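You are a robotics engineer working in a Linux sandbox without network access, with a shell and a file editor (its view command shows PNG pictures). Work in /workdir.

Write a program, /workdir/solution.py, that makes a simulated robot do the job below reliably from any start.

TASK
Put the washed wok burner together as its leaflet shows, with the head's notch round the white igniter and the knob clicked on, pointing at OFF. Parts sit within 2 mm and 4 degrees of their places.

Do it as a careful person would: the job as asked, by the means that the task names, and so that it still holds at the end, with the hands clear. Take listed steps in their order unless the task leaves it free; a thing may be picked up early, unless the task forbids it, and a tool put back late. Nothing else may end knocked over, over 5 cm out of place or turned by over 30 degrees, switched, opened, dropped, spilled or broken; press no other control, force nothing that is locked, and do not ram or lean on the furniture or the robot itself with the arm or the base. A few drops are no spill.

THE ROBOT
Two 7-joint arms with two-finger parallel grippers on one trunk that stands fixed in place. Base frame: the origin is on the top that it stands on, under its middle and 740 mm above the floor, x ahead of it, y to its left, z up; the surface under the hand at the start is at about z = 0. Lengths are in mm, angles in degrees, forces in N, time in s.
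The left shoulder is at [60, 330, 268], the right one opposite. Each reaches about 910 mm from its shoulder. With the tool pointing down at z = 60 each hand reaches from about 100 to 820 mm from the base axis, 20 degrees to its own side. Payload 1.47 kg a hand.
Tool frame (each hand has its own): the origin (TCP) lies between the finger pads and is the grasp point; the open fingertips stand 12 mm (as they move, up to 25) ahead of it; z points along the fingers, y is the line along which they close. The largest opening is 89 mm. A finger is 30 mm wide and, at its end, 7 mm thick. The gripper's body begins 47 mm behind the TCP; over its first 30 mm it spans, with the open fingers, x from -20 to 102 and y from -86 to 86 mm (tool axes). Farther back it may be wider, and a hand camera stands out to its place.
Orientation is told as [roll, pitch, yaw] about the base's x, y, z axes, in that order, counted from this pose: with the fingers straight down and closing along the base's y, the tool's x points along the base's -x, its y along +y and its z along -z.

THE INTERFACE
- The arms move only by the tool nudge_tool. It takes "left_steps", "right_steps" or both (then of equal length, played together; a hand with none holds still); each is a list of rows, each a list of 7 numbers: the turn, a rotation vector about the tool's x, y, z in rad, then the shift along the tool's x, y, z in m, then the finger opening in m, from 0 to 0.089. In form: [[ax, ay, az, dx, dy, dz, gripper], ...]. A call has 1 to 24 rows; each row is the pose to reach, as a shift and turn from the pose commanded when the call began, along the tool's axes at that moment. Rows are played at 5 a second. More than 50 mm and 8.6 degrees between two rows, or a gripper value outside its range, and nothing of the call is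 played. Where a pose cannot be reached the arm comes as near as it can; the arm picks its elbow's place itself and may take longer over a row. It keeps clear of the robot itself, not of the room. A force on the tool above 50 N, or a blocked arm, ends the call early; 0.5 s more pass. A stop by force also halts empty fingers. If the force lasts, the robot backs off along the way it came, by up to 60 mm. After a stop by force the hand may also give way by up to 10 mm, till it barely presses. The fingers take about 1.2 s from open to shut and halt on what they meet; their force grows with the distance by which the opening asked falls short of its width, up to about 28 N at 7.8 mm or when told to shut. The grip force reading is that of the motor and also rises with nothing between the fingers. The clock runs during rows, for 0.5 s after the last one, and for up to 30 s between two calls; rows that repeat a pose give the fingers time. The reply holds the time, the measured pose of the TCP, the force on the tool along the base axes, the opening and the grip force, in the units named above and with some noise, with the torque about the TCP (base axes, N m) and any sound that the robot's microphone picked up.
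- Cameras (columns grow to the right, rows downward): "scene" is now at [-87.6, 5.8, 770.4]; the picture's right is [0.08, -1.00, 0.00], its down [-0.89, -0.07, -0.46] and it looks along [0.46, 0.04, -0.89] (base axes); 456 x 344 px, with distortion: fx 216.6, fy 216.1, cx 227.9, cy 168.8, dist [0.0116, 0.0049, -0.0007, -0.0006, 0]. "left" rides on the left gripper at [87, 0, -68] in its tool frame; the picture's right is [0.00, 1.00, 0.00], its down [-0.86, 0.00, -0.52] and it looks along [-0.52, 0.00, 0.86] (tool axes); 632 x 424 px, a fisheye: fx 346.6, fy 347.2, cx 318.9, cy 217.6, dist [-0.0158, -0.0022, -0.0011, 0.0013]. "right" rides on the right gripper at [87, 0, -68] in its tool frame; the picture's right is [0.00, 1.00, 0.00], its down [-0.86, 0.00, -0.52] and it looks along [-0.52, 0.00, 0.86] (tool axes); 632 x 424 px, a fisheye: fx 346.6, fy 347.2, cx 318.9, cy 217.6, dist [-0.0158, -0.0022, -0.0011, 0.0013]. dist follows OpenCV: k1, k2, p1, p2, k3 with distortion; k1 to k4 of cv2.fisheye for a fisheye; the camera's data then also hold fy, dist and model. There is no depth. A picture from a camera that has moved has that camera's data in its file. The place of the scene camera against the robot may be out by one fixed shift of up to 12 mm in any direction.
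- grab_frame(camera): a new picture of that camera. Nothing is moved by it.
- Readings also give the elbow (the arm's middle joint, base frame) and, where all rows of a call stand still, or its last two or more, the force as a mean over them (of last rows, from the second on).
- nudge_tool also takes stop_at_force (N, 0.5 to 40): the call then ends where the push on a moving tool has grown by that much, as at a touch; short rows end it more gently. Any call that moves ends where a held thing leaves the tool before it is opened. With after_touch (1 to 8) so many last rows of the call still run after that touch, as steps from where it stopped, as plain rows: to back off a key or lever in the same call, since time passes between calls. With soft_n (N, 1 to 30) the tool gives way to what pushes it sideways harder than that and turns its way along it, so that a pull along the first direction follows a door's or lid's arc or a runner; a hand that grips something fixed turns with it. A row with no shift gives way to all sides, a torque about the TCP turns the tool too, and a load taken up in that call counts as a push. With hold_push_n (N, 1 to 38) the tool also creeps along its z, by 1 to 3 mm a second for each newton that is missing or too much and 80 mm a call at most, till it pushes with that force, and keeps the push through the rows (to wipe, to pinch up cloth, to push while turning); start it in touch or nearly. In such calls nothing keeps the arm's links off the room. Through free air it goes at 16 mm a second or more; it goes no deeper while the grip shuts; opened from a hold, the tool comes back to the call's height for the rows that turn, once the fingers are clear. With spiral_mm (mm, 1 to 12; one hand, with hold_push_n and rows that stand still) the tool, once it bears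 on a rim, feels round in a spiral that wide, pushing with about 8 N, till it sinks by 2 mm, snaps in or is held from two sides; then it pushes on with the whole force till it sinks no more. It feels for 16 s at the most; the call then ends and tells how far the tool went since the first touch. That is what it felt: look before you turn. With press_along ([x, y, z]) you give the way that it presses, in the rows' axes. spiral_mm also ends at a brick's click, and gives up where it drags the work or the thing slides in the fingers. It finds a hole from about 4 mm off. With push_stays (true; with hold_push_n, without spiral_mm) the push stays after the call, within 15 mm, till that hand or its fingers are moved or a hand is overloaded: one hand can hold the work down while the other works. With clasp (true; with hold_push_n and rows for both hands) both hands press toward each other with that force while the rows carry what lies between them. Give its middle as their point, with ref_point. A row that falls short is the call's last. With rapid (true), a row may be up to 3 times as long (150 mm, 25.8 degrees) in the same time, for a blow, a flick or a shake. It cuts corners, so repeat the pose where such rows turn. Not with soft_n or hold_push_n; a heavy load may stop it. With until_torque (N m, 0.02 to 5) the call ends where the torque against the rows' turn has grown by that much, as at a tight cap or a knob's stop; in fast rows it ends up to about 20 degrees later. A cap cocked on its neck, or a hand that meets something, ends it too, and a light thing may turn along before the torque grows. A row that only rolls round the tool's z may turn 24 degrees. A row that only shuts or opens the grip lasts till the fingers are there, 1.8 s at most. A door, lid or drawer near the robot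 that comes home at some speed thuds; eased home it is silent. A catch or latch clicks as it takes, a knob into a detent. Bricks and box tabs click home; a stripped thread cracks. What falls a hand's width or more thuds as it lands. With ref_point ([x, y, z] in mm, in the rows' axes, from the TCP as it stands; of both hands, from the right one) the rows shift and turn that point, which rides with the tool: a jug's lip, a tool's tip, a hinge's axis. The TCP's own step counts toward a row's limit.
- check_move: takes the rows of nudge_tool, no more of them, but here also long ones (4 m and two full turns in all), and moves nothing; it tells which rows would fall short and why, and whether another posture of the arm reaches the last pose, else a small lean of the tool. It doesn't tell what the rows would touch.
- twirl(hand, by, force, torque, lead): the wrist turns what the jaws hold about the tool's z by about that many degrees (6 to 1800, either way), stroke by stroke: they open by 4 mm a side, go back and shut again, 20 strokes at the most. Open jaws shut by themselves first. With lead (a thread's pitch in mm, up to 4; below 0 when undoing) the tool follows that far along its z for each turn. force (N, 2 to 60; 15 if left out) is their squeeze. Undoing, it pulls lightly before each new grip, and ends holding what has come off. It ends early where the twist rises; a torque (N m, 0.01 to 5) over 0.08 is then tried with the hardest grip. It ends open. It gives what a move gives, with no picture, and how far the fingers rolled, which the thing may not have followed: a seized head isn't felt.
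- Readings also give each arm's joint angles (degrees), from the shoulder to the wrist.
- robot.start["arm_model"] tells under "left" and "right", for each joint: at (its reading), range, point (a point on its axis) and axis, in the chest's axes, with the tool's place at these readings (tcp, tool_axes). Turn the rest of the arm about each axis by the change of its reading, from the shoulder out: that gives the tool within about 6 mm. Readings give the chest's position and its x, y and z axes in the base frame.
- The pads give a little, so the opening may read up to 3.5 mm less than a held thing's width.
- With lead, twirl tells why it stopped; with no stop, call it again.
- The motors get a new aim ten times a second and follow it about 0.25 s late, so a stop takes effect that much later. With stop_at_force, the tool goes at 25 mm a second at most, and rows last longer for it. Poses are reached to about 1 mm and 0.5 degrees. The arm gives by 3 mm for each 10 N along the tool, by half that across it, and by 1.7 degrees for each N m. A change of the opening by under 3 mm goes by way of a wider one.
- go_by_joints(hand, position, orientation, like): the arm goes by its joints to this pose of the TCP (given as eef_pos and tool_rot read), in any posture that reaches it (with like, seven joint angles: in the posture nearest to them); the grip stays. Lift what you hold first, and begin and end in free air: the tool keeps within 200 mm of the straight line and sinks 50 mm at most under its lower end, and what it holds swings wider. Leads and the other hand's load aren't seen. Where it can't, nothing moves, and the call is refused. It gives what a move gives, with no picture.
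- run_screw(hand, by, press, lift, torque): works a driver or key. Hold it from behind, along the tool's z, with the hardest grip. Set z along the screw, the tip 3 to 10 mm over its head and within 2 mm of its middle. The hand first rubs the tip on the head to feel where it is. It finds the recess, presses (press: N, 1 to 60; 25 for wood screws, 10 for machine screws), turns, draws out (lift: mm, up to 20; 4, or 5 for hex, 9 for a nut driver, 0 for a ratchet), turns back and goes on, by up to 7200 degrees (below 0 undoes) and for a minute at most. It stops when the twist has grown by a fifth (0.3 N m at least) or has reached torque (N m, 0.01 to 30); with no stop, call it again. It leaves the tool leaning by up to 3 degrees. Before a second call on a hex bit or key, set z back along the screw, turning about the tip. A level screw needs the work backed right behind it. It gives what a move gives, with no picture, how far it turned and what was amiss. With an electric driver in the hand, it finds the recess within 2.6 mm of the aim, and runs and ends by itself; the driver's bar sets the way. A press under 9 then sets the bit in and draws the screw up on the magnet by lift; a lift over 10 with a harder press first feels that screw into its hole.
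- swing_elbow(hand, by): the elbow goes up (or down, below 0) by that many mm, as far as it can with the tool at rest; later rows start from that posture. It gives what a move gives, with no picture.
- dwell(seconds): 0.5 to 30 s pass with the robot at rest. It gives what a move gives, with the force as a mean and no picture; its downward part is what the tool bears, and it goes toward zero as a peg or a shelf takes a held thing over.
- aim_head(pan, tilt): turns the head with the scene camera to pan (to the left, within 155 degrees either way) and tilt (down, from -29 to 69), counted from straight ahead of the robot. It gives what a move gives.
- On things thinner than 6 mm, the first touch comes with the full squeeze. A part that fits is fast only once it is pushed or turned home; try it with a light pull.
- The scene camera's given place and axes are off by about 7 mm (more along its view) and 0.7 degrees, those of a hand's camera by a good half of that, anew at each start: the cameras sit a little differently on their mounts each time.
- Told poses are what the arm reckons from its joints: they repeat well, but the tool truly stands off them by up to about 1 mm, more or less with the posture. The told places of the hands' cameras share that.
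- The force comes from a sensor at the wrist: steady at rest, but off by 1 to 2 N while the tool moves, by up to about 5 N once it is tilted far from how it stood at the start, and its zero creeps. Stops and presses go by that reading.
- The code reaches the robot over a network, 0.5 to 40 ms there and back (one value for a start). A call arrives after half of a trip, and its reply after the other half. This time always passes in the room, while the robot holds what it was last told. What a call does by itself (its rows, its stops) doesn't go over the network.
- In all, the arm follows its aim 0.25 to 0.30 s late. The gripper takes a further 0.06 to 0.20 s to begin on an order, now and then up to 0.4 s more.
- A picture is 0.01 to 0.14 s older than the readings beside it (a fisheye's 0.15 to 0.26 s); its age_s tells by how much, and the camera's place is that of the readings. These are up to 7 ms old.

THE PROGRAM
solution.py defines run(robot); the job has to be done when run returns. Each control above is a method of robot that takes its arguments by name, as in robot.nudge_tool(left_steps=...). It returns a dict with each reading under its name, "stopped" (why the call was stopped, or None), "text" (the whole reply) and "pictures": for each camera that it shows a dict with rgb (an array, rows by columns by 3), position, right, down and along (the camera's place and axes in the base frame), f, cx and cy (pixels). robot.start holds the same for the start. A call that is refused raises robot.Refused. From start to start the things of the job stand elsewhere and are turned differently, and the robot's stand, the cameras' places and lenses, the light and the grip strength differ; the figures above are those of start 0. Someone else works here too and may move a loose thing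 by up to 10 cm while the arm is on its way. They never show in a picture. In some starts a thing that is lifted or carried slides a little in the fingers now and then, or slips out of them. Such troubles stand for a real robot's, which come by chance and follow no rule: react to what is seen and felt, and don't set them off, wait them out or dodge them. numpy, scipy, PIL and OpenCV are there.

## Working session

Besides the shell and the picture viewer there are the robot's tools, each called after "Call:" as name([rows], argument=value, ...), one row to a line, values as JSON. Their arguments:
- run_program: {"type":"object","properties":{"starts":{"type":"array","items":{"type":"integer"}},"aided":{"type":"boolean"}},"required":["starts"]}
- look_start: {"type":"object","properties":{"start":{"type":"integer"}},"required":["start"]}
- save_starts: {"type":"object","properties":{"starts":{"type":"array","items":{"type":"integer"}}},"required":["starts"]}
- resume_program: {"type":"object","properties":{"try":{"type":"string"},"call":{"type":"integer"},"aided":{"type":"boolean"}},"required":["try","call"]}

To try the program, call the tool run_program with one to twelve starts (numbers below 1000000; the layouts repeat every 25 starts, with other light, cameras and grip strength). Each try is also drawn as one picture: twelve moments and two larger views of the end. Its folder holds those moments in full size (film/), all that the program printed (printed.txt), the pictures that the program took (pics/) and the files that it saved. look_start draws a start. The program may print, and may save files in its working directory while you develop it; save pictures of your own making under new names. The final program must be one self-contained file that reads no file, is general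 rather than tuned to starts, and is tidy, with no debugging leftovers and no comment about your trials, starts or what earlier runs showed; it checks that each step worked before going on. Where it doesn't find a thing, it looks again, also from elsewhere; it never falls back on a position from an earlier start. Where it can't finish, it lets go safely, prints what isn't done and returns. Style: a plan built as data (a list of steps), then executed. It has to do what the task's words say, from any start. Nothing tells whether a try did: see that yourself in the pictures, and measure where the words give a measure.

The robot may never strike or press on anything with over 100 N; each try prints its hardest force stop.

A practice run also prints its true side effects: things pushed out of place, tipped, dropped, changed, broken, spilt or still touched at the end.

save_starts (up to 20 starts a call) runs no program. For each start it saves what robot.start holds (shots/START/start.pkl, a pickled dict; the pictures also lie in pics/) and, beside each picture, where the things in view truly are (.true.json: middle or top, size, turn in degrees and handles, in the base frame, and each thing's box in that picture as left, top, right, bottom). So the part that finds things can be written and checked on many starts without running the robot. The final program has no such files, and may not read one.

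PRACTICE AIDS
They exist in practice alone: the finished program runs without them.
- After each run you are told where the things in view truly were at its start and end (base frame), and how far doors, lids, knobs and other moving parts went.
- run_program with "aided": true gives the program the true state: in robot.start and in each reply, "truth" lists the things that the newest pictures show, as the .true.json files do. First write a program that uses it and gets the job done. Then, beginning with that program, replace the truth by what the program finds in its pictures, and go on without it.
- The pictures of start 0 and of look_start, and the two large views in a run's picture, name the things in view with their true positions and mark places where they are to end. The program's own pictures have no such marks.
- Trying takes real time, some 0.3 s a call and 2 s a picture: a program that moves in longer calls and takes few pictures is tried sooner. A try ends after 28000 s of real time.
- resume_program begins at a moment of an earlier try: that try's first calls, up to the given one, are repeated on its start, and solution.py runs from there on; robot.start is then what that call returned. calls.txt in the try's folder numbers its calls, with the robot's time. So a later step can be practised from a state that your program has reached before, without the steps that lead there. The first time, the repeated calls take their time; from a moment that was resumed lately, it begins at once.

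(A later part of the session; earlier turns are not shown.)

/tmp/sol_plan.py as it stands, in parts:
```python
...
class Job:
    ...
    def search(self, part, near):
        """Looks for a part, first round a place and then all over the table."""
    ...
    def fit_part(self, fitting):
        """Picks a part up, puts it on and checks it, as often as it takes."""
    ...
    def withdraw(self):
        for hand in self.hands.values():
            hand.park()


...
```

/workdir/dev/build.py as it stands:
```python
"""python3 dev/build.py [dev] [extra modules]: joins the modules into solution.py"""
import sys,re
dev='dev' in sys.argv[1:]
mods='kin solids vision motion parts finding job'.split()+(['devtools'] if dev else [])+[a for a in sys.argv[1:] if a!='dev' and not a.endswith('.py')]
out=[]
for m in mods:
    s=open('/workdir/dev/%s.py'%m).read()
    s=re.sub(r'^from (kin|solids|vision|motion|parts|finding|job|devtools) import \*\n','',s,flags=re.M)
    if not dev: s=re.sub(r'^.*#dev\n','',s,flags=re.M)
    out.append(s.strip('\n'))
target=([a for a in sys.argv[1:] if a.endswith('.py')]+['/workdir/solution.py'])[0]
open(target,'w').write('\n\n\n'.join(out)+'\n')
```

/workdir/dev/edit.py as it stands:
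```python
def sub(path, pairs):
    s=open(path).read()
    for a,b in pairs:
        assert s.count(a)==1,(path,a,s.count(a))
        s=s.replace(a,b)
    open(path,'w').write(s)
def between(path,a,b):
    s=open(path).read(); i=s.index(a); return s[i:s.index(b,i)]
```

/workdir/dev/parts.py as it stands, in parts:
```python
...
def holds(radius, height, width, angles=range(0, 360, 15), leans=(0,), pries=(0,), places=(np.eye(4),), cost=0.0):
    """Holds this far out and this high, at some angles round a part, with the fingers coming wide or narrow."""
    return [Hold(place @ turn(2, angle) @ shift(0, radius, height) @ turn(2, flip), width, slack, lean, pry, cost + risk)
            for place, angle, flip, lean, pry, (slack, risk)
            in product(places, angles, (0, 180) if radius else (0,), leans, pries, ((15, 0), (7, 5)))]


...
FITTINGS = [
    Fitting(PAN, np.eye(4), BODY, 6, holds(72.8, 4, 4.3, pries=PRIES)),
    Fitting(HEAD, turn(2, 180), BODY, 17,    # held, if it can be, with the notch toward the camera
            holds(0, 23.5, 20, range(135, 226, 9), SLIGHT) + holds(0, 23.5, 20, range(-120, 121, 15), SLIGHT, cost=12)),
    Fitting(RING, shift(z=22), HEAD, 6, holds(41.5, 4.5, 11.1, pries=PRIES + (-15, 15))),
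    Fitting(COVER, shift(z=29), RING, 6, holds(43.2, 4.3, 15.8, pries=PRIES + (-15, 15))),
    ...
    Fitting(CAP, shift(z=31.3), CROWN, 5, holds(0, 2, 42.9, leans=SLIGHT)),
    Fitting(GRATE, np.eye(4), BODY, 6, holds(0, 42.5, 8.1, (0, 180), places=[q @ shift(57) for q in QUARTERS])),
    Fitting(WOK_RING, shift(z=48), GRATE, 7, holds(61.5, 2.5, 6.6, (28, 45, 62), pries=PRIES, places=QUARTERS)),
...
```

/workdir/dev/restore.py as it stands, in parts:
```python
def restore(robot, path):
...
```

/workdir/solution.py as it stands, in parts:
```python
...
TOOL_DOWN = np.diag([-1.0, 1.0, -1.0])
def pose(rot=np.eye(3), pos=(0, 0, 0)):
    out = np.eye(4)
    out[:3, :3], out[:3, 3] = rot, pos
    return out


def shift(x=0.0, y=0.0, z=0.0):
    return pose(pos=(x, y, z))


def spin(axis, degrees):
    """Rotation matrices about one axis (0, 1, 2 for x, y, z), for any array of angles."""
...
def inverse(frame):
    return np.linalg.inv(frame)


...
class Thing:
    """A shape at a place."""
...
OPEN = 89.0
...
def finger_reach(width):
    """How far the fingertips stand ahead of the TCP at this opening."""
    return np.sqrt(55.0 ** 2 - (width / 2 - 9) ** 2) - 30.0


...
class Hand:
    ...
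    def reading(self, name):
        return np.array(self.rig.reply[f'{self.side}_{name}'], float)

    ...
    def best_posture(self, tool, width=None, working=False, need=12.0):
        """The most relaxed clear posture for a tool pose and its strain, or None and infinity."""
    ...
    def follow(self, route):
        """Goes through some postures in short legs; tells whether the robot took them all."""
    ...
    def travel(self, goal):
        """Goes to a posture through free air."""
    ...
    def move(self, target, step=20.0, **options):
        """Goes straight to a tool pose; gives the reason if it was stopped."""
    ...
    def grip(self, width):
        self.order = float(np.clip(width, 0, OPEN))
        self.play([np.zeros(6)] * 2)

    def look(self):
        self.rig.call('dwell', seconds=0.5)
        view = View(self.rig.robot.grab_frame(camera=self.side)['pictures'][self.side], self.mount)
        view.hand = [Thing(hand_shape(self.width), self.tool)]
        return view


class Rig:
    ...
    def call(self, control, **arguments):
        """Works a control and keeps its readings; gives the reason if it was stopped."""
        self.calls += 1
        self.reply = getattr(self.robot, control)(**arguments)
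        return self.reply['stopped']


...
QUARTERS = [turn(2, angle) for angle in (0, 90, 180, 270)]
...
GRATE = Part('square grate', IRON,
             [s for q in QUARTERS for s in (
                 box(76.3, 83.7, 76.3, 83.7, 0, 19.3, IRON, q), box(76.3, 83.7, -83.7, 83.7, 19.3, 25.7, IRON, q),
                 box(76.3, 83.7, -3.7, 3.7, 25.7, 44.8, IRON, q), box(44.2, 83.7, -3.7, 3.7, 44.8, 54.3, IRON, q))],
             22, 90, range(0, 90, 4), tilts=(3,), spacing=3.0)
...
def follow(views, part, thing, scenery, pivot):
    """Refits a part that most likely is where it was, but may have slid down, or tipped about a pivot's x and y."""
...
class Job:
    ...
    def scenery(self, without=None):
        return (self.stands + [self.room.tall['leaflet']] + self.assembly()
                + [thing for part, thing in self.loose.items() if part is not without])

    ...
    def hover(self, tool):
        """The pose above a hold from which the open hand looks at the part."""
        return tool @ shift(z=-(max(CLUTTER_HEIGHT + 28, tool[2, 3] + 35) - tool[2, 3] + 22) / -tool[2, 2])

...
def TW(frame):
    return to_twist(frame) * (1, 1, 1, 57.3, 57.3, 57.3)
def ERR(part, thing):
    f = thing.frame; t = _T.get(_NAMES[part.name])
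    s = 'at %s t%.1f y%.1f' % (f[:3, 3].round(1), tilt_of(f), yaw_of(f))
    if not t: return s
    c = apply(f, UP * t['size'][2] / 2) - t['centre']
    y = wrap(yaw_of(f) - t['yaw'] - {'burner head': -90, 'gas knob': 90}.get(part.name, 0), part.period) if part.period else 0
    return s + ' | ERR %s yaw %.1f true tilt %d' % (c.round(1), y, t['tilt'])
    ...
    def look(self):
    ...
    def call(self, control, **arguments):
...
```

```bash
cd /workdir && awk '/== black ring cover/{f=1} /== brass flame crown/{f=0} f' runs/017_start26/log.txt | cut -c1-190; echo; awk '/== brass flame ring/{f=1} /== black burner cap/{f=0} f' runs/017_start34/log.txt | grep -v "burner \[" | cut -c1-190
```

```text
[143 p33] == black ring cover 143 235.4
[143 p33]   choose right cost 15.9 hold cost 7.5 up 0.0 yaw -104 tilt 8
[147 p34]   recognise black ring cover 1 0.84 at [177.  366.5   6.6] t6.4 y0.0 | ERR [ 1.5 -0.5  0.6] yaw 0.0 true tilt 6
[147 p34]   choose right cost 15.6 hold cost 7.5 up 0.0 yaw -105 tilt 9
[154 p35]   recognise black ring cover 2 0.81 at [176.4 366.1   6.5] t6.5 y-0.2 | ERR [ 0.8 -0.9  0.4] yaw 0.0 true tilt 6
[154 p35]   choose right cost 15.7 hold cost 7.5 up 0.0 yaw -105 tilt 9
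[157 p35]   down [-0.26  0.   -0.15  0.09 -0.08 -0.24]
[158 p35] STOPPED nudge_tool stopped in row 2 (right hand): the held thing left the tool; the commanded pose is now the measured one
[158 p35]   gripped 0.0 15.8
[158 p35] TROUBLE the fingers missed it
[162 p35] == black ring cover 162 267.8
[162 p35]   choose right cost 17.2 hold cost 7.5 up 0.0 yaw -135 tilt 11
[169 p36]   recognise black ring cover 1 0.83 at [171.  365.    5.9] t5.7 y-0.6 | ERR [ 1.5 -1.   0.9] yaw 0.0 true tilt 6
[169 p36]   choose right cost 17.0 hold cost 7.5 up 0.0 yaw -135 tilt 12
[175 p37]   recognise black ring cover 2 0.83 at [170.4 364.6   5.7] t6.0 y-0.6 | ERR [ 0.9 -1.4  0.7] yaw 0.0 true tilt 6
[175 p37]   choose right cost 17.1 hold cost 7.5 up 0.0 yaw -135 tilt 11
[178 p37]   down [-0.61  0.38 -0.25 -0.02  0.13 -0.07]
[179 p37]   gripped 0.0 15.8
[179 p37] TROUBLE the fingers missed it
[183 p37] == black ring cover 183 303.3
[183 p37]   choose right cost 19.4 hold cost 7.5 up 0.0 yaw 45 tilt 11
[189 p38]   recognise black ring cover 1 0.84 at [167.8 366.9   5.6] t5.7 y-0.6 | ERR [ 1.3 -0.1  0.6] yaw 0.0 true tilt 6
[189 p38]   choose right cost 19.5 hold cost 7.5 up 0.0 yaw 45 tilt 12
[195 p39]   recognise black ring cover 2 0.84 at [167.1 366.1   5.2] t5.6 y-0.6 | ERR [ 0.6 -0.9  0.2] yaw 0.0 true tilt 6
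[195 p39]   choose right cost 19.6 hold cost 7.5 up 0.0 yaw 45 tilt 12
[198 p39]   down [ 0.31  0.34 -0.45  0.04 -0.03  0.01]
[199 p39]   gripped 15.1 15.8
[200 p39] STOPPED nudge_tool stopped in row 3 (right hand): the held thing left the tool; the commanded pose is now the measured one
[200 p39] TROUBLE it slipped out of the fingers
[204 p39] == black ring cover 204 337.0
[204 p39]   choose right cost 13.9 hold cost 4.0 up 0.0 yaw -59 tilt 13
[210 p40]   recognise black ring cover 1 0.87 at [177.9 378.1   6.3] t6.6 y-0.3 | ERR [ 1.3 -0.9  0.3] yaw 0.0 true tilt 6
[210 p40]   choose left cost 19.2 hold cost 7.5 up 0.0 yaw 119 tilt 10
[213 p41]   recognise black ring cover 2 0.87 at [177.8 378.2   6.2] t6.6 y0.0 | ERR [ 1.2 -0.8  0.2] yaw 0.0 true tilt 6
[213 p41]   choose left cost 18.3 hold cost 7.5 up 0.0 yaw 120 tilt 10
[216 p41]   down [-0.32  0.12 -0.41  0.1  -0.11  0.02]
[217 p41]   gripped 16.8 15.8
[219 p41] STOPPED nudge_tool stopped in row 5 (left hand): the held thing left the tool; the commanded pose is now the measured one
[219 p41] TROUBLE it slipped out of the fingers
[223 p41] == black ring cover 223 369.2
[223 p41]   choose left cost 12.4 hold cost 0.0 up 0.0 yaw -60 tilt 10
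[226 p42]   recognise black ring cover 1 0.83 at [181.7 361.8   6.7] t6.9 y-0.3 | ERR [ 1.1 -0.2  0.7] yaw 0.0 true tilt 7
[226 p42]   choose right cost 20.5 hold cost 4.0 up 0.0 yaw -120 tilt 4
[233 p43]   recognise black ring cover 2 0.8 at [180.9 361.3   6.4] t6.9 y-0.3 | ERR [ 0.3 -0.7  0.3] yaw 0.0 true tilt 7
[233 p43]   choose right cost 20.5 hold cost 4.0 up 0.0 yaw -120 tilt 4
[236 p43]   down [-0.29 -0.24 -0.09  0.14  0.11 -0.03]
[237 p43]   gripped 16.3 15.8
[239 p43] STOPPED nudge_tool stopped in row 5 (right hand): the held thing left the tool; the commanded pose is now the measured one
[239 p43] TROUBLE it slipped out of the fingers
[242 p43] == black ring cover 242 399.2
[242 p43]   choose right cost 15.2 hold cost 4.0 up 0.0 yaw -165 tilt 12
[249 p44]   recognise black ring cover 1 0.81 at [205.2 391.5   9.2] t9.6 y0.0 | ERR [ 1.4 -1.5  0.1] yaw 0.0 true tilt 10
[249 p44]   choose left cost 16.4 hold cost 7.5 up 0.0 yaw -61 tilt 8
[252 p45]   recognise black ring cover 2 0.8 at [205.  391.9   9. ] t9.5 y-0.4 | ERR [ 1.1 -1.1 -0.1] yaw 0.0 true tilt 10
[252 p45]   choose left cost 16.3 hold cost 7.5 up 0.0 yaw -61 tilt 8
[255 p45]   down [-0.03 -0.22  0.2  -0.03  0.14  0.06]
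[256 p45]   gripped 16.3 15.8
[260 p46]   held 0.83 change [  2.88   1.49 -10.74   7.15 -12.28  -0.03] at [206.4 393.2 104.1] t8.8 y-0.4 | ERR [0.6 0.2 0.1] yaw 0.0 true tilt 9
[265 p47]   held 0.79 change [ 0.29  0.69  2.01 -1.67  2.64 -0.  ] at [360.6  92.8 106.4] t2.9 y-89.6 | ERR [ 1.8 -0.4  0.4] yaw 0.0 true tilt 3
[265 p47]   burner [0.52 0.48 0.14 0.48] [ 0.65  1.21 -0.48  0.26  0.01  0.  ] [[0.3, 0.2], [0.5, 0.3], [0.4, 0.2]]
[266 p47]   entry [-0.13 -0.16 -0.42  0.24  0.02 -0.  ]
[267 p47]   felt [0.69 1.16 0.15 0.  ]
[269 p48]   held 0.67 change [-0.09  0.39 -0.12  0.04  0.13 -0.  ] at [361.6  93.7  84.6] t0.4 y-89.7 | ERR [ 1.6 -0.4  0.6] yaw 0.0 true tilt 1
[269 p48]   burner [0.48 0.34 0.2  0.71] [ 0.7   1.73 -0.3  -0.11 -0.11 -0.03] [[0.4, 0.4], [0.6, 0.2], [0.4, 0.2]]
[269 p48]   lowered drop 0.0 seen [1.38 0.86 0.65 0.  ] [0.5 0.5 1.1]
[273 p49]   held 0.77 change [ 0.27 -0.29  0.2  -0.07  0.14 -0.  ] at [360.4  94.4 104. ] t0.1 y-89.7 | ERR [ 1.4 -0.6 -0. ] yaw 0.0 true tilt 0
[273 p49]   burner [0.58 0.57 0.33 0.58] [ 1.34  1.43  0.09  0.07 -0.09  0.09] [[0.6, 0.3], [0.9, 0.2], [0.1, 0.3]]
[274 p49]   entry [ 0.09  0.39  0.25  0.01 -0.05  0.09]
[275 p49]   felt [0.09 0.27 0.13 0.  ]
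[277 p50]   held 0.65 change [-0.18  0.36  0.25  0.04 -0.09 -0.  ] at [361.5  94.4  84.6] t0.1 y-89.7 | ERR [ 1.5 -0.6  0.6] yaw 0.0 true tilt 0
[277 p50]   burner [0.55 0.55 0.26 0.59] [ 1.12  1.71 -0.04 -0.   -0.06 -0.01] [[1.0, 0.3], [1.0, 0.1], [-0.4, 0.1]]
[277 p50]   lowered drop 0.0 seen [0.55 0.65 0.06 0.  ] [0.4 0.4 1.5]
[283 p51]   burner [0.65 0.75 0.39 0.79] [ 1.15  1.72  0.02  0.07 -0.12  0.03] [[1.1, 0.2], [0.8, 0.1], [-0.5, 0.1]]
[283 p51]   check 1 0.74 [0.29 0.3  0.13 0.  ] at [360.   93.   84.3] t0.2 y-89.7 | ERR [-0.  -2.   0.3] yaw 0.0 true tilt 0
[283 p51] done: put on the black ring cover

[150 p35] == brass flame ring 150 231.8
[150 p35]   choose left cost 7.1 hold cost 0.0 up 0.0 yaw -164 tilt 11
[154 p36]   recognise brass flame ring 1 0.8 at [208.3 638.3   7.8] t10.6 y0.5 | ERR [-0.8 -0.3 -0.8] yaw 0.0 true tilt 11
[154 p36]   choose left cost 7.0 hold cost 0.0 up 0.0 yaw -165 tilt 11
[157 p37]   recognise brass flame ring 2 0.79 at [208.  638.7   8.2] t10.1 y0.2 | ERR [-1.1  0.1 -0.4] yaw 0.0 true tilt 11
[157 p37]   choose left cost 7.0 hold cost 0.0 up 0.0 yaw -165 tilt 10
[160 p37]   down [ 0.22  0.08 -0.21  0.09 -0.03 -0.12]
[161 p37]   gripped 10.8 11.1
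[163 p37] STOPPED nudge_tool stopped in row 9 (left hand): the held thing left the tool; the commanded pose is now the measured one
[163 p37] TROUBLE it slipped out of the fingers
[165 p37] == brass flame ring 165 258.0
[165 p37]   choose left cost 7.6 hold cost 0.0 up 0.0 yaw -30 tilt 10
[168 p38]   recognise brass flame ring 1 0.86 at [208.9 636.9   8.4] t0.2 y0.2 | ERR [-1.2 -0.1 -1.1] yaw 0.0 true tilt 0
[168 p38]   choose left cost 6.8 hold cost 0.0 up 0.0 yaw -45 tilt 0
[171 p39]   recognise brass flame ring 2 0.78 at [209.1 636.7   8.7] t0.3 y0.2 | ERR [-0.9 -0.3 -0.8] yaw 0.0 true tilt 0
[171 p39]   choose left cost 6.7 hold cost 0.0 up 0.0 yaw -45 tilt 0
[174 p39]   down [ 0.08  0.03  0.14 -0.09  0.04 -0.05]
[175 p39]   gripped 11.2 11.1
[179 p40]   held 0.73 change [-0.34  0.01  0.51 -0.01 -0.19  0.  ] at [208.6 636.5 106.1] t0.4 y0.2 | ERR [-0.5  0.5 -0.4] yaw 0.0 true tilt 0
[184 p41]   held 0.75 change [ 0.65 -0.52 -0.19 -0.65  0.77  0.  ] at [363.4 134.8  96.6] t1.0 y-179.0 | ERR [-0.6  0.7  1.1] yaw 0.0 true tilt 1
[185 p41]   entry [ 0.42 -0.09  0.22  0.26 -0.03 -0.02]
[186 p41]   felt [0.78 3.69 0.26 0.  ]
[188 p42]   held 0.68 change [ 0.06  0.22  0.01  0.07 -0.19  0.  ] at [364.1 135.1  81.2] t0.2 y-179.0 | ERR [-0.9  1.1  0.7] yaw 0.0 true tilt 0
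[188 p42]   lowered drop 4.0 seen [0.66 3.78 0.14 0.  ] [ 0.1 -0.1 -2.7]
[194 p43]   check 1 0.74 [1.03 0.28 0.37 0.  ] at [364.4 135.   77.3] t0.4 y-179.0 | ERR [-0.6  0.1 -0.2] yaw 0.0 true tilt 0
[194 p43] done: put on the brass flame ring
[194 p43] == black ring cover 194 295.4
[194 p43]   choose left cost 8.5 hold cost 4.0 up 0.0 yaw 150 tilt 8
[198 p44]   recognise black ring cover 1 0.83 at [171.3 475.3   6.5] t7.0 y0.0 | ERR [-0.3  0.2  0.4] yaw 0.0 true tilt 7
[198 p44]   choose left cost 8.1 hold cost 4.0 up 0.0 yaw 150 tilt 7
[201 p45]   recognise black ring cover 2 0.83 at [171.4 475.2   6.6] t7.1 y0.0 | ERR [-0.2  0.1  0.5] yaw 0.0 true tilt 7
[201 p45]   choose left cost 8.0 hold cost 4.0 up 0.0 yaw 150 tilt 7
[204 p45]   down [ 0.96  0.34 -0.14  0.06  0.03 -0.07]
[205 p45]   gripped 16.4 15.8
[209 p46]   held 0.83 change [ 1.15  0.49 -5.68  6.36 -3.91  0.  ] at [171.1 476.3 107.7] t7.0 y0.0 | ERR [-0.5  0.3  0.7] yaw 0.0 true tilt 7
[214 p47]   held 0.72 change [ 0.27  0.15 -0.29  0.4   0.08  0.  ] at [364.3 134.2 103.5] t0.3 y30.7 | ERR [-0.6  1.2  0.5] yaw 0.0 true tilt 0
[215 p47]   entry [ 0.39 -0.19  0.53  0.22 -0.19  0.11]
[216 p47]   felt [1.17 0.43 0.03 0.  ]
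[218 p48]   held 0.69 change [ 0.06  0.33 -0.01 -0.11 -0.06 -0.  ] at [363.9 135.1  84.6] t0.1 y30.7 | ERR [-0.1  1.1  0.6] yaw 0.0 true tilt 0
[218 p48]   lowered drop 0.0 seen [0.61 0.33 0.07 0.  ] [ 0.3  0.3 -0.5]
[224 p49]   check 1 0.79 [3.23 0.38 0.1  0.  ] at [364.1 137.3  84.4] t0.2 y30.7 | ERR [0.1 0.3 0.4] yaw 0.0 true tilt 0
[227 p50]   check 2 0.76 [3.21 0.4  0.13 0.  ] at [364.  137.3  84.4] t0.2 y30.7 | ERR [-0.   0.3  0.4] yaw 0.0 true tilt 0
[231 p51]   check 3 0.76 [3.06 0.39 0.13 0.  ] at [364.  137.1  84.4] t0.2 y30.7 | ERR [-0.   0.1  0.4] yaw 0.0 true tilt 0
[231 p51] == black ring cover 231 349.3
[231 p51]   choose right cost 3.7 hold cost 0.0 up 0.0 yaw -149 tilt 0
[236 p52]   recognise black ring cover 1 0.79 at [364.  137.   84.1] t0.2 y30.7 | ERR [-0.   0.   0.1] yaw 0.0 true tilt 0
[236 p52]   choose left cost 7.5 hold cost 0.0 up 2.5 yaw 166 tilt 0
[241 p53]   recognise black ring cover 2 0.72 at [364.  137.4  84.3] t0.1 y30.7 | ERR [-0.   0.4  0.3] yaw 0.0 true tilt 0
[241 p53]   choose left cost 7.5 hold cost 0.0 up 2.5 yaw 166 tilt 0
[244 p53]   down [ 0.12 -0.16  0.35  0.31  0.01 -0.16]
[245 p53]   gripped 15.9 15.8
[249 p54]   held 0.71 change [ 0.01  0.25  0.34 -0.25 -0.15 -0.  ] at [363.8 138.4 107.3] t0.1 y30.7 | ERR [-0.2  0.3  0.3] yaw 0.0 true tilt 0
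[253 p55]   held 0.78 change [ 0.51 -0.06 -0.16 -0.02  0.03 -0.  ] at [364.7 135.2 103.3] t0.3 y45.7 | ERR [-0.3  1.2  0.3] yaw 0.0 true tilt 0
[254 p55]   entry [ 0.47 -0.31  0.78 -0.02 -0.06  0.04]
[255 p55]   felt [0.63 0.21 0.13 0.  ]
[257 p56]   held 0.78 change [-0.12  0.11  0.21 -0.13 -0.15  0.  ] at [364.6 135.   84.6] t0.2 y45.6 | ERR [-0.4  1.   0.6] yaw 0.0 true tilt 0
[257 p56]   lowered drop 0.0 seen [0.96 0.48 0.18 0.  ] [-0.1 -0.3 -0.1]
[261 p57]   held 0.75 change [-0.29  0.03 -0.08  0.11  0.15  0.  ] at [364.  134.5 103.7] t0.3 y45.7 | ERR [0.  0.5 0.7] yaw 0.0 true tilt 0
[262 p57]   entry [ 0.19 -0.45  0.47  0.05 -0.04  0.16]
[263 p57]   felt [0.78 0.36 0.07 0.  ]
[265 p58]   held 0.76 change [-0.05  0.07  0.19 -0.13 -0.08 -0.  ] at [364.1 135.1  84.7] t0.3 y45.6 | ERR [-0.9  1.2  0.7] yaw 0.0 true tilt 0
[265 p58]   lowered drop 0.0 seen [0.99 0.48 0.24 0.  ] [ 0.2 -0.5  0. ]
[270 p59]   check 1 0.82 [0.91 0.29 0.11 0.  ] at [364.3 134.9  84.3] t0.1 y45.6 | ERR [-0.7  0.9  0.3] yaw 0.0 true tilt 0
[270 p59] done: put on the black ring cover
[270 p59] == brass flame crown 270 402.1
[270 p59]   choose left cost 2.7 hold cost 0.0 up 0.0 yaw 180 tilt 0
[274 p60]   recognise brass flame crown 1 0.76 at [437.4 443.5   8.9] t0.4 y-0.0 | ERR [-0.6  0.5 -0.1] yaw 0.0 true tilt 0
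[274 p60]   choose left cost 2.6 hold cost 0.0 up 0.0 yaw -165 tilt 0
[277 p61]   recognise brass flame crown 2 0.75 at [436.7 443.    8.4] t0.5 y-0.0 | ERR [-1.3 -0.  -0.6] yaw 0.0 true tilt 0
[277 p61]   choose left cost 2.6 hold cost 0.0 up 0.0 yaw -165 tilt 0
[280 p61]   down [ 0.05  0.16  1.14  0.07  0.05 -0.1 ]
[281 p61]   gripped 33.2 34
[283 p61] STOPPED nudge_tool stopped in row 8 (left hand): the held thing left the tool; the commanded pose is now the measured one
[283 p61] TROUBLE it slipped out of the fingers
[286 p61] == brass flame crown 286 424.8
[286 p61]   choose left cost 3.7 hold cost 0.0 up 0.0 yaw -90 tilt 1
[289 p62]   recognise brass flame crown 1 0.77 at [436.7 442.3   8.8] t0.3 y0.1 | ERR [-1.3  1.3 -0.2] yaw 0.0 true tilt 0
[289 p62]   choose left cost 3.4 hold cost 0.0 up 0.0 yaw -75 tilt 0
[292 p63]   recognise brass flame crown 2 0.76 at [436.7 442.    8.8] t0.4 y0.1 | ERR [-1.4  1.  -0.2] yaw 0.0 true tilt 0
[292 p63]   choose left cost 3.4 hold cost 0.0 up 0.0 yaw -75 tilt 0
[295 p63]   down [ 0.03  0.01  0.39  0.16 -0.22 -0.  ]
[296 p63]   gripped 33.2 34
[300 p64]   held 0.78 change [-0.33 -0.67  0.65 -0.18  0.35  0.  ] at [436.5 441.4 112.6] t0.1 y0.1 | ERR [-0.5  0.4  0.6] yaw 0.0 true tilt 0
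[301 p64] STOPPED go_by_joints stopped (left hand): the held thing left the tool; the commanded pose is now the measured one
[301 p64] EXTRA {'heard': 'thud'}
[301 p64] TROUBLE it slipped out of the fingers
[303 p64] == brass flame crown 303 448.4
[303 p64]   choose left cost 2.9 hold cost 0.0 up 0.0 yaw -133 tilt 0
[306 p65]   recognise brass flame crown 1 0.32 at [339.1 156.3  59.8] t15.9 y-133.4 | ERR [ -94.3 -120.3   59.5] yaw 0.0 true tilt 0
[309 p66]   search brass flame crown 0.49 at [435.1 270.5   9. ] t0.1 y-0.0 | ERR [ 0.1 -4.5  9. ] yaw 0.0 true tilt 0
[312 p67]   recognise brass flame crown 1 0.76 at [434.7 275.6  -0.2] t0.1 y0.0 | ERR [-0.3  0.6 -0.2] yaw 0.0 true tilt 0
[312 p67]   choose left cost 3.4 hold cost 0.0 up 0.0 yaw -90 tilt 0
[315 p68]   recognise brass flame crown 2 0.69 at [434.7 275.4  -0.3] t0.2 y-0.0 | ERR [-0.3  0.4 -0.3] yaw 0.0 true tilt 0
[315 p68]   choose left cost 3.1 hold cost 0.0 up 0.0 yaw -90 tilt 0
[318 p68]   down [-0.18 -0.03  0.15 -0.14 -0.13  0.1 ]
[319 p68]   gripped 33.5 34
[323 p69]   held 0.78 change [-0.5  -0.04  0.51 -0.17 -0.55 -0.  ] at [434.1 275.3 111.9] t0.4 y-0.0 | ERR [-1.   0.3 -0.1] yaw 0.0 true tilt 0
[327 p70]   held 0.77 change [ 0.18 -1.38  0.13 -0.72  0.08 -0.  ] at [363.  133.9 102.2] t0.7 y-104.1 | ERR [-1.   0.8  0.2] yaw 0.0 true tilt 0
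[328 p70]   entry [ 0.3  -0.16 -0.38  0.24 -0.2  -0.02]
[329 p70]   felt [0.85 0.09 0.24 0.  ]
[331 p71]   held 0.64 change [ 0.25 -0.2  -0.    0.09  0.02 -0.  ] at [364.1 134.7  77.4] t0.3 y-104.1 | ERR [-0.9  0.7  0.4] yaw 0.0 true tilt 1
[331 p71]   lowered drop 0.0 seen [0.51 0.02 0.25 0.  ] [0.2 0.  0.1]
[337 p72]   check 1 0.75 [0.72 0.21 1.32 0.  ] at [364.8 134.1  77.2] t1.4 y-104.1 | ERR [-0.3  0.3  0.2] yaw 0.0 true tilt 0
[337 p72] done: put on the brass flame crown
```

```bash
cd /workdir && cat > /tmp/st.py <<'E'
import glob,re,collections,sys,os
rows=[]
for r in sorted(glob.glob('runs/*_start*')):
    f=r+'/log.txt' if os.path.exists(r+'/log.txt') else r+'/printed.txt'
    if not os.path.exists(f): continue
    part=None;cur=None
    for l in open(f):
        m=re.search(r'\] == (.*) \d+ [\d.]+$',l)
        if m: part=m.group(1); cur=dict(run=r[5:],part=part,out='ok',held=[]); rows.append(cur)
        if cur is None: continue
        m=re.search(r'choose (\w+) cost ([\d.]+) hold cost ([\d.]+) up ([\d.]+) yaw (\S+) tilt (\d+)',l)
        if m: cur.update(hc=float(m.group(3)),up=float(m.group(4)),tilt=int(m.group(6)))
        m=re.search(r'recognise .* true tilt (\d+)',l)
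        if m: cur['tt']=int(m.group(1))
        m=re.search(r'gripped ([\d.]+)',l)
        if m: cur['w']=float(m.group(1))
        m=re.search(r'  held ([\d.]+) change \[(.*?)\]',l)
        if m: cur['held'].append((float(m.group(1)),[float(x) for x in m.group(2).split()]))
        m=re.search(r'TROUBLE (.*)',l)
        if m: cur['out']=m.group(1)[:22]
for p in ('black ring cover','brass flame ring','drip pan','wok ring'):
    print(p); c=collections.defaultdict(list)
    for x in rows:
        if x['part']==p and 'hc' in x: c[(x['hc'],x.get('tt',0)>2)].append(x['out'] if x['out']=='ok' else x['run']+':'+x['out'][:16]+' w%s'%x.get('w'))
    for k in sorted(c): print('  ',k,c[k].count('ok'),[o for o in c[k] if o!='ok'])
import numpy as np
for p in sorted({x['part'] for x in rows}):
    h=[(s,np.linalg.norm(c[3:]),x['run']) for x in rows if x['part']==p and 'start37' not in x['run'] for s,c in x['held']]
    print(p,len(h),'least shares',sorted(h)[:3],'largest turns',[(round(b),c) for a,b,c in sorted(h,key=lambda e:-e[1])[:5]])
E
python3 /tmp/st.py | sed 's/np.float64//g' | cut -c1-420
```

```text
black ring cover
   (0.0, False) 31 ['017_start10:it slipped out o w16.0']
   (0.0, True) 10 ['017_start27:it slipped out o w16.0']
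   (4.0, True) 7 ['017_start26:it slipped out o w16.3']
   (7.5, True) 3 ['016_start26:the fingers miss w0.0', '016_start26:the fingers miss w0.0', '016_start26:it slipped out o w16.3', '017_start26:the fingers miss w0.0', '017_start26:the fingers miss w0.0', '017_start26:it slipped out o w15.1', '017_start26:it slipped out o w16.8']
brass flame ring
   (0.0, False) 31 ['016_start26:it slipped out o w10.9', '016_start26:it slipped out o w11.2', '016_start6:it slipped out o w10.5']
   (0.0, True) 16 ['016_start13:the brass flame  w11.2', '016_start13:the brass flame  w10.8', '017_start34:it slipped out o w10.8']
   (4.0, False) 1 []
   (4.0, True) 1 []
   (7.5, True) 0 ['016_start32:it slipped out o w11.2']
drip pan
   (0.0, False) 41 ['016_start26:it slipped out o w4.4', '016_start32:the fingers met  wNone', '017_start29:the fingers met  wNone', '017_start35:the fingers miss w0.0']
wok ring
   (0.0, False) 18 ['016_start10:it slipped out o w6.8']
   (0.0, True) 18 ['017_start27:it slipped out o w6.4']
black burner cap 139 least shares [(0.47, (0.5984145720150872), '017_start27'), (0.54, (0.4805205510693585), '016_start11'), (0.55, (0.3383784863137726), '016_start11')] largest turns [(7, '017_start30'), (3, '017_start30'), (3, '017_start30'), (2, '016_start5'), (2, '016_start5')]
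black ring cover 150 least shares [(0.25, (13.535471916412813), '014_start0'), (0.31, (21.89963926643542), '014_start0'), (0.32, (0.54230987451825), '013_start1')] largest turns [(22, '014_start0'), (14, '017_start26'), (14, '016_start26'), (14, '014_start0'), (8, '016_start32')]
brass flame crown 147 least shares [(0.53, (0.17720045146669353), '014_start3'), (0.53, (0.5420332093147061), '016_start33'), (0.53, (1.0554619841567008), '014_start2')] largest turns [(5, '014_start14'), (3, '014_start14'), (1, '014_start14'), (1, '014_start9'), (1, '017_start31')]
brass flame ring 120 least shares [(0.6, (0.16278820596099705), '014_start5'), (0.63, (0.1063014581273465), '013_start17'), (0.63, (0.24515301344262524), '014_start8')] largest turns [(8, '014_start14'), (4, '014_start14'), (3, '016_start32'), (2, '016_start13'), (2, '014_start7')]
burner head 114 least shares [(0.46, (0.24041630560342614), '016_start11'), (0.48, (0.4527692569068708), '014_start8'), (0.51, (0.40607881008493907), '017_start30')] largest turns [(3, '017_start34'), (3, '017_start31'), (3, '013_start17'), (1, '016_start33'), (1, '014_start8')]
drip pan 132 least shares [(0.48, (0.6041522986797286), '017_start30'), (0.49, (5.668518324924071), '017_start34'), (0.5, (0.14422205101855956), '017_start34')] largest turns [(6, '017_start34'), (4, '017_start31'), (3, '017_start34'), (2, '014_start0'), (2, '017_start34')]
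gas knob 70 least shares [(0.3, (1.0933434958877288), '014_start3'), (0.35, (1.214660446379975), '016_start6'), (0.38, (1.514232478848608), '016_start28')] largest turns [(9, '016_start10'), (3, '017_start34'), (3, '016_start13'), (3, '014_start15'), (3, '017_start30')]
square grate 107 least shares [(0.62, (0.1407124727947029), '014_start15'), (0.71, (0.25942243542145693), '014_start15'), (0.73, (0.36221540552549664), '016_start28')] largest turns [(12, '016_start13'), (7, '017_start29'), (5, '014_start3'), (5, '017_start35'), (4, '017_start26')]
wok ring 112 least shares [(0.53, (0.15748015748023622), '014_start2'), (0.69, (0.24186773244895649), '014_start14'), (0.69, (0.6007495318350236), '014_start14')] largest turns [(3, '014_start15'), (3, '017_start10'), (3, '017_start34'), (3, '017_start34'), (2, '016_start10')]
```

```bash
cd /workdir && cp solution.py /tmp/sol_017.py && cp -r dev /tmp/dev_017 && cat > /tmp/x9.py <<'E'
def run(robot):
    job = restore(robot, '/workdir/runs/017_start37/p053.pkl'); hand = job.hands['left']
    frame = job.loose[GRATE].frame
    def say(t): print(t, 'w', hand.width, 'gf', hand.reading('grip_force'), 'F', hand.reading('ft_force'), 'T', hand.reading('ft_torque'), 'z', hand.tool[2, 3])
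    tools = [frame @ q @ shift(z=42) @ pose(TOOL_DOWN) @ shift(z=-finger_reach(72)) for q in QUARTERS]
    tool = min(tools, key=lambda t: hand.best_posture(t, 60, True)[1])
    hand.travel(hand.best_posture(job.hover(tool), OPEN)[0])
    hand.grip(58)
    hand.move(tool @ shift(z=-30), step=10); say('above')
    hand.move(tool, step=4, stop_at_force=4); say('down')
    hand.look()
    hand.grip(89); say('spread')
    hand.rig.call('dwell', seconds=1); say('dwell')
    hand.move(hand.aim @ shift(z=-10), step=5); say('10')
    hand.move(shift(z=100) @ hand.aim, step=12); say('100')
    v = hand.look()
    hand.part, hand.held = GRATE, inverse(tool) @ frame
    hand.grasp = 0; del job.loose[GRATE]
    def watch():
        v = hand.look()
        thing, share = follow([v], GRATE, Thing(GRATE.shape, hand.tool @ hand.held), job.scenery(), hand.pinch)
        print('held', share, TW(inverse(hand.tool @ hand.held) @ thing.frame), ERR(GRATE, thing)); say('  ')
    watch()
    for k in range(3):
        for yaw, x, y in ((150, 350, 300), (230, 400, 450)):
            hand.travel(hand.best_posture(pose(spin(2, yaw) @ TOOL_DOWN, (x, y, 240)), 75)[0]); watch()
    hand.rig.call('dwell', seconds=20); watch()
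    hand.travel(hand.best_posture(shift(z=90) @ tool, 75)[0])
    hand.move(tool, step=5, stop_at_force=4); say('set')
    hand.grip(62); say('released')
    hand.move(shift(z=60) @ hand.aim, step=10); say('up')
E
cp /tmp/x9.py dev/x9.py && python3 dev/build.py dev restore x9
```

```text
(no output)
```

Call:
resume_program(try="017_start37", call=241, aided=true)

```text
start 37: the program ran to its end; ended at 444 s after 40 calls; force stops 0; side effects: none; picture: runs/018_start37/film.png
truly, at the start (base frame, mm): wok burner body middle [331.0, 90.0, 44.0], turned -90.0 degrees; drip pan middle [400.0, -187.0, 17.0], turned -94.0 degrees; burner head middle [238.0, -143.0, 26.0], turned 108.0 degrees; large brass flame ring middle [191.0, 602.0, 12.0], turned 69.0 degrees; black ring cover middle [320.0, 323.0, 14.0], turned 175.0 degrees; small brass flame crown middle [502.0, 200.0, 8.0], turned 95.0 degrees; small black burner cap middle [480.0, 327.0, 14.0], turned -75.0 degrees; square iron grate middle [424.0, 516.0, 32.0], turned -114.0 degrees; iron wok ring middle [401.0, -399.0, 24.0], turned 21.0 degrees; gas knob middle [221.0, -372.0, 23.0], turned 154.0 degrees; burner board middle [324.0, -270.0, 5.0], turned -94.0 degrees; wok burner leaflet middle [643.0, 88.0, 133.0], turned -92.0 degrees; grate board middle [350.0, 418.0, 5.0], turned -87.0 degrees
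truly, at the end (base frame, mm): wok burner body middle [331.0, 90.0, 44.0], turned -90.0 degrees; drip pan middle [349.0, 90.0, 63.0], turned -124.0 degrees; burner head middle [348.0, 90.0, 72.0], turned -91.0 degrees; large brass flame ring middle [349.0, 91.0, 84.0], turned -111.0 degrees; black ring cover middle [349.0, 91.0, 89.0], turned 175.0 degrees; small brass flame crown middle [349.0, 90.0, 85.0], turned -145.0 degrees; small black burner cap middle [350.0, 90.0, 92.0], turned 1.0 degrees; square iron grate middle [419.0, 520.0, 32.0], turned -113.0 degrees; iron wok ring middle [401.0, -399.0, 24.0], turned 21.0 degrees; gas knob middle [221.0, -372.0, 23.0], turned 154.0 degrees; grate board middle [350.0, 418.0, 5.0], turned -87.0 degrees
above w 58.0 gf 0.1 F [ 0.3 -0.5 -0.4] T [ 0.07  0.05 -0.01] z 93.8
down w 58.0 gf 0.1 F [-0.1 -0.4  0.4] T [ 0.06 -0.02 -0.01] z 64.1
spread w 89.9 gf 0.0 F [0.2 0.1 1.1] T [0.11 0.01 0.  ] z 65.1
dwell w 89.9 gf 0.0 F [0.8 0.8 1.4] T [ 0.09  0.   -0.03] z 65.0
10 w 88.8 gf 0.0 F [-0.1 -0.7 -0.1] T [ 0.1  -0.01 -0.02] z 74.6
100 w 88.8 gf 0.1 F [ 0.3 -0.8  0.3] T [ 0.13  0.02 -0.01] z 175.1
held 0.15601208984736725 [ 3.18  9.96  2.27 13.59  0.91  0.29] at [416.5 522.1 116.3] t14.2 y65.9 | ERR [ -0.8   5.2 110.9] yaw -0.1 true tilt 3
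   w 88.8 gf 0.0 F [-0.1 -0.4 -0.2] T [ 0.05 -0.02 -0.02] z 174.0
held 0.04266769687613378 [ 0.14 -0.13  0.07  0.04  0.09  0.26] at [350.3 299.7 180.4] t0.2 y-29.8 | ERR [ -73.6 -216.2  175.9] yaw -5.8 true tilt 3
   w 88.8 gf 0.0 F [ 0.4 -0.6 -0.1] T [ 0.09  0.06 -0.01] z 240.2
held 0.03640591482873808 [-0.19 -0.    0.22 -0.2   0.29 -0.05] at [400.3 449.5 180.3] t0.3 y49.9 | ERR [-23.8 -66.3 175.8] yaw -16.1 true tilt 3
   w 88.8 gf 0.1 F [ 0.1 -0.5 -0.1] T [ 0.07  0.02 -0.01] z 240.0
held 0.03709204763414203 [ 0.08 -0.23  0.15 -0.03 -0.05  0.32] at [349.8 299.3 180.1] t0.1 y-29.6 | ERR [ -74.2 -216.7  175.6] yaw -5.6 true tilt 3
   w 88.8 gf 0.1 F [ 0.2 -0.5 -0.1] T [0.08 0.03 0.  ] z 239.9
held 0.046420651117005815 [ 0.1  -0.08 -0.06 -0.27  0.    0.06] at [400.6 449.2 179.6] t0.6 y50.0 | ERR [-23.6 -66.6 175.1] yaw -16.0 true tilt 3
   w 88.8 gf 0.1 F [ 0.2 -0.6 -0.1] T [ 0.09  0.03 -0.01] z 239.6
held 0.03157366363834434 [ 0.13 -0.28  0.16 -0.18 -0.14  0.29] at [350.  299.4 179.6] t0.2 y-29.6 | ERR [ -74.  -216.5  175.1] yaw -5.6 true tilt 3
   w 88.8 gf 0.0 F [ 0.1 -0.4 -0.3] T [ 0.05  0.02 -0.01] z 239.4
held 0.04702802798388606 [-0.03  0.02  0.26  0.17  0.39 -0.18] at [400.4 450.3 180.6] t0.3 y49.8 | ERR [-23.4 -65.7 176.1] yaw -16.2 true tilt 3
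   w 88.8 gf 0.0 F [ 0.3 -0.1 -0.1] T [ 0.02  0.04 -0.01] z 240.3
held 0.041457451303069624 [-0.06 -0.09  0.28  0.16  0.26 -0.03] at [400.5 450.2 180.7] t0.2 y50.0 | ERR [-23.4 -65.8 176.2] yaw -16.0 true tilt 3
   w 88.8 gf 0.1 F [ 0.  -0.4 -0.1] T [ 0.05 -0.01  0.  ] z 240.3
set w 88.8 gf 0.0 F [-0.1 -0.7  1.4] T [0.05 0.07 0.02] z 71.9
released w 63.7 gf 3.9 F [ 2.2 -1.7 11.2] T [-0.18 -0.37 -0.02] z 78.6
up w 62.1 gf 0.0 F [ 0.3 -0.1 -0.5] T [ 0.01  0.03 -0.01] z 131.8
```

```bash
cd /workdir && python3 - <<'E'
import sys; sys.path.insert(0,'dev')
from edit import sub
sub('dev/parts.py',[("holds(0, 42.5, 8.1, (0, 180), places=[q @ shift(57) for q in QUARTERS])","holds(64, 41.5, 39.5, range(0, 360, 90))")])
E
cat > dev/x9.py <<'E'
def run(robot):
    job = restore(robot, '/workdir/runs/017_start37/p053.pkl'); hand = job.hands['left']
    for f in FITTINGS[6:]:
        job.fit_part(f)
    job.withdraw()
    print(open('log.txt').read())
E
python3 dev/build.py dev restore x9
```

```text
(no output)
```

Call:
resume_program(try="017_start37", call=241, aided=true)

```text
start 37: the program ran to its end; ended at 522 s after 103 calls; force stops 0; side effects: none; picture: runs/019_start37/film.png
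truly, at the start (base frame, mm): wok burner body middle [331.0, 90.0, 44.0], turned -90.0 degrees; drip pan middle [400.0, -187.0, 17.0], turned -94.0 degrees; burner head middle [238.0, -143.0, 26.0], turned 108.0 degrees; large brass flame ring middle [191.0, 602.0, 12.0], turned 69.0 degrees; black ring cover middle [320.0, 323.0, 14.0], turned 175.0 degrees; small brass flame crown middle [502.0, 200.0, 8.0], turned 95.0 degrees; small black burner cap middle [480.0, 327.0, 14.0], turned -75.0 degrees; square iron grate middle [424.0, 516.0, 32.0], turned -114.0 degrees; iron wok ring middle [401.0, -399.0, 24.0], turned 21.0 degrees; gas knob middle [221.0, -372.0, 23.0], turned 154.0 degrees; burner board middle [324.0, -270.0, 5.0], turned -94.0 degrees; wok burner leaflet middle [643.0, 88.0, 133.0], turned -92.0 degrees; grate board middle [350.0, 418.0, 5.0], turned -87.0 degrees
truly, at the end (base frame, mm): wok burner body middle [331.0, 90.0, 44.0], turned -90.0 degrees; drip pan middle [349.0, 90.0, 63.0], turned -124.0 degrees; burner head middle [348.0, 90.0, 72.0], turned -91.0 degrees; large brass flame ring middle [349.0, 91.0, 84.0], turned -111.0 degrees; black ring cover middle [349.0, 91.0, 89.0], turned 175.0 degrees; small black burner cap middle [349.0, 90.0, 92.0], turned 1.0 degrees; square iron grate middle [349.0, 91.0, 83.0], turned -180.0 degrees; iron wok ring middle [350.0, 91.0, 118.0], turned -180.0 degrees; gas knob middle [226.0, 30.0, 71.0], turned -90.0 degrees
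13]   held 0.78 change [-0.02  0.1   0.39  0.16  0.15 -0.04] at [349.9  89.9 103.9] t0.1 y-179.9 | ERR [-0.1 -0.1  0.9] yaw 0.1 true tilt 0
[303 p13]   burner [0.47 0.66 0.23 0.74 0.68 0.63 0.62 0.71] [-0.11  0.24  0.37 -0.04  0.04 -0.03] [[0.4, 0.1], [-0.8, 0.0], [0.0, -0.2], [0.3, 0.4], [0.1, -0.3], [0.4, -0.7], [0.2, 0.8]]
[303 p13]   lowered drop 0.0 seen [0.71 0.46 0.13 0.29] [-0.7  0.5 -2.2]
[309 p14]   burner [0.45 0.63 0.26 0.71 0.72 0.39 0.65 0.78] [-0.34  0.26 -0.1  -0.02  0.1   0.01] [[0.4, 0.1], [-0.8, -0.0], [0.1, -0.2], [0.4, 0.5], [0.1, -0.4], [0.4, -0.8], [0.2, 0.8]]
[309 p14]   check 1 0.76 [0.9  0.4  0.05 0.21] at [350.1  89.9 103.4] t0.1 y-180.0 | ERR [ 0.2 -1.1  0.4] yaw 0.0 true tilt 0
[309 p14] == gas knob 309 465.9
[309 p14]   choose right cost 11.5 hold cost 10.0 up 0.0 yaw 149 tilt 24
[313 p15]   recognise gas knob 1 0.75 at [ 221.5 -373.3    9.4] t0.4 y-115.5 | ERR [ 0.4 -1.2  0.4] yaw 0.5 true tilt 0
[313 p15]   choose left cost 7.2 hold cost 3.0 up 0.0 yaw 64 tilt 12
[319 p16]   recognise gas knob 2 0.75 at [ 221.6 -372.7    9.6] t0.8 y-115.5 | ERR [ 0.6 -0.5  0.6] yaw 0.5 true tilt 0
[319 p16]   choose left cost 6.6 hold cost 3.0 up 0.0 yaw 64 tilt 13
[322 p16]   down [ 0.69 -0.21 -0.97 -0.08 -0.01  0.04]
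[323 p16]   gripped 12.0 11.9
[327 p17]   held 0.8 change [-0.77  1.95 -0.98 -0.26  0.78 -0.31] at [ 224.2 -370.2  149.2] t0.1 y-115.8 | ERR [ 1.2  0.7 -0.8] yaw -0.8 true tilt 0
[332 p18]   held 0.72 change [ 0.79 -0.55 -0.05  0.71 -0.8  -0.18] at [226.8  29.3  84.3] t1.1 y-0.5 | ERR [-0.5  0.2 -0.7] yaw -0.5 true tilt 0
[332 p18]   burner [0.59 0.67 0.14 0.39 0.74 0.   0.44 0.59 0.75] [ 0.53  0.3   0.68 -0.13 -0.19  0.1 ] [[0.2, 0.1], [-0.9, 0.1], [0.1, 0.2], [0.4, 0.5], [0.1, -0.4], [0.4, -0.3], [0.3, 0.6], [0.8, 0.4]]
[333 p18]   entry [ 0.15  0.2  -0.24  0.21  0.2  -0.  ]
[334 p18]   felt [0.49 9.97 0.29 0.05]
[335 p18] STOPPED nudge_tool stopped in row 4 (left hand): it sank and bears again, or is held from two sides; the commanded pose is now the measured one
[335 p18] EXTRA {'the left tool went since the first touch': [-0.7, 1.2, -11.3], 'heard': 'snap'}
[336 p18]   click 9.98 True [ 0.3 -0.7  0.2]
[342 p19]   burner [0.65 0.67 0.22 0.57 0.72 0.   0.62 0.67 0.76] [ 0.54  0.56  0.56 -0.11 -0.07  0.23] [[0.2, 0.1], [-0.9, 0.2], [0.1, 0.3], [0.4, 0.6], [0.1, -0.4], [0.5, 0.2], [0.3, 0.4], [0.7, 0.4]]
[342 p19]   check 1 0.71 [0.84 0.59 0.36 0.64] at [226.1  30.4  58.2] t0.4 y-0.8 | ERR [0.1 0.5 1.2] yaw -0.8 true tilt 0
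```

```bash
cd /workdir && ls runs | tail -3 && head -24 runs/019_start37/log.txt | cut -c1-200; diff -r dev /tmp/dev_017 | grep -v pycache | head -30
```

```text
017_start37
018_start37
019_start37
[241 p0] == square grate 241 367.7
[241 p0]   choose left cost 0.9 hold cost 0.0 up 0.0 yaw 156 tilt 3
[244 p1]   recognise square grate 1 0.84 at [424.2 514.4   4.4] t3.3 y66.1 | ERR [ 0.8 -0.2 -0.2] yaw 0.1 true tilt 3
[244 p1]   choose left cost 0.9 hold cost 0.0 up 0.0 yaw 156 tilt 3
[247 p2]   recognise square grate 2 0.83 at [424.3 514.3   4.3] t3.3 y66.1 | ERR [ 1.  -0.3 -0.2] yaw 0.1 true tilt 3
[247 p2]   choose left cost 0.9 hold cost 0.0 up 0.0 yaw 156 tilt 3
[250 p2]   down [-0.09 -0.1   0.35 -0.1  -0.02 -0.  ]
[251 p2]   gripped 40.0 39.5
[255 p3]   held 0.73 change [ 0.08 -0.17  0.01 -0.16 -0.08  0.02] at [424.6 513.9 120.7] t3.3 y66.1 | ERR [ 0.1 -0.6 -0.8] yaw 0.1 true tilt 3
[261 p4]   held 0.71 change [ 0.68  0.33  0.1   0.06  0.12 -0.09] at [350.4  89.9  75.2] t0.1 y-0.1 | ERR [ 0.4 -0.2 -0.3] yaw -0.1 true tilt 0
[261 p4]   burner [0.65 0.62 0.42 0.6  0.8  0.61 0.33] [ 0.3   0.59  0.4   0.01 -0.05 -0.05] [[0.4, 0.1], [-0.4, 0.1], [0.3, 0.2], [0.5, 0.6], [0.1, -0.2], [0.7, 0.2]]
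[262 p4]   entry [ 0.19 -0.37 -0.33 -0.04 -0.12 -0.16]
[263 p4]   felt [ 0.19 -0.7   0.13  0.16]
[265 p5]   held 0.73 change [-0.21 -0.17 -0.28 -0.14  0.22 -0.03] at [349.7  90.3  54.6] t0.1 y-0.1 | ERR [ 0.7 -0.7 -0.9] yaw -0.1 true tilt 0
[265 p5]   burner [0.66 0.74 0.24 0.53 0.76 0.7  0.55] [ 0.36  0.5   0.21  0.07 -0.19 -0.06] [[0.3, 0.1], [-0.4, 0.0], [0.2, 0.3], [0.5, 0.5], [0.1, -0.2], [1.0, 0.5]]
[265 p5]   lowered drop 0.0 seen [ 0.28 -0.68  0.2   0.14] [ 0.  -0.8 -3.6]
[270 p6]   burner [0.68 0.73 0.27 0.62 0.78 0.71 0.73] [ 0.34  0.66  0.15  0.01 -0.13 -0.04] [[0.3, 0.1], [-0.5, -0.0], [0.3, 0.5], [0.5, 0.5], [0.0, -0.3], [1.0, 0.5]]
[270 p6]   check 1 0.77 [ 0.36 -0.62  0.06  0.16] at [349.3  89.9  54.4] t0.1 y-0.0 | ERR [ 0.3 -1.1 -1.1] yaw -0.0 true tilt 0
[270 p6] == wok ring 270 409.5
[270 p6]   choose right cost 3.0 hold cost 0.0 up 0.0 yaw 139 tilt 1
[275 p7]   recognise wok ring 1 0.87 at [ 401.5 -399.8    9.4] t0.3 y21.1 | ERR [ 0.6 -0.8  0.4] yaw 0.1 true tilt 0
[275 p7]   choose right cost 2.8 hold cost 0.0 up 0.0 yaw 139 tilt 0
[278 p8]   recognise wok ring 2 0.85 at [ 401.6 -399.9    9.2] t0.3 y21.1 | ERR [ 0.7 -0.9  0.2] yaw 0.1 true tilt 0
[278 p8]   choose right cost 2.8 hold cost 0.0 up 0.0 yaw 139 tilt 0
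diff -r dev/parts.py /tmp/dev_017/parts.py
110c110
<     Fitting(GRATE, np.eye(4), BODY, 6, holds(64, 41.5, 39.5, range(0, 360, 90))),
---
>     Fitting(GRATE, np.eye(4), BODY, 6, holds(0, 42.5, 8.1, (0, 180), places=[q @ shift(57) for q in QUARTERS])),
Only in dev: x9.py
```

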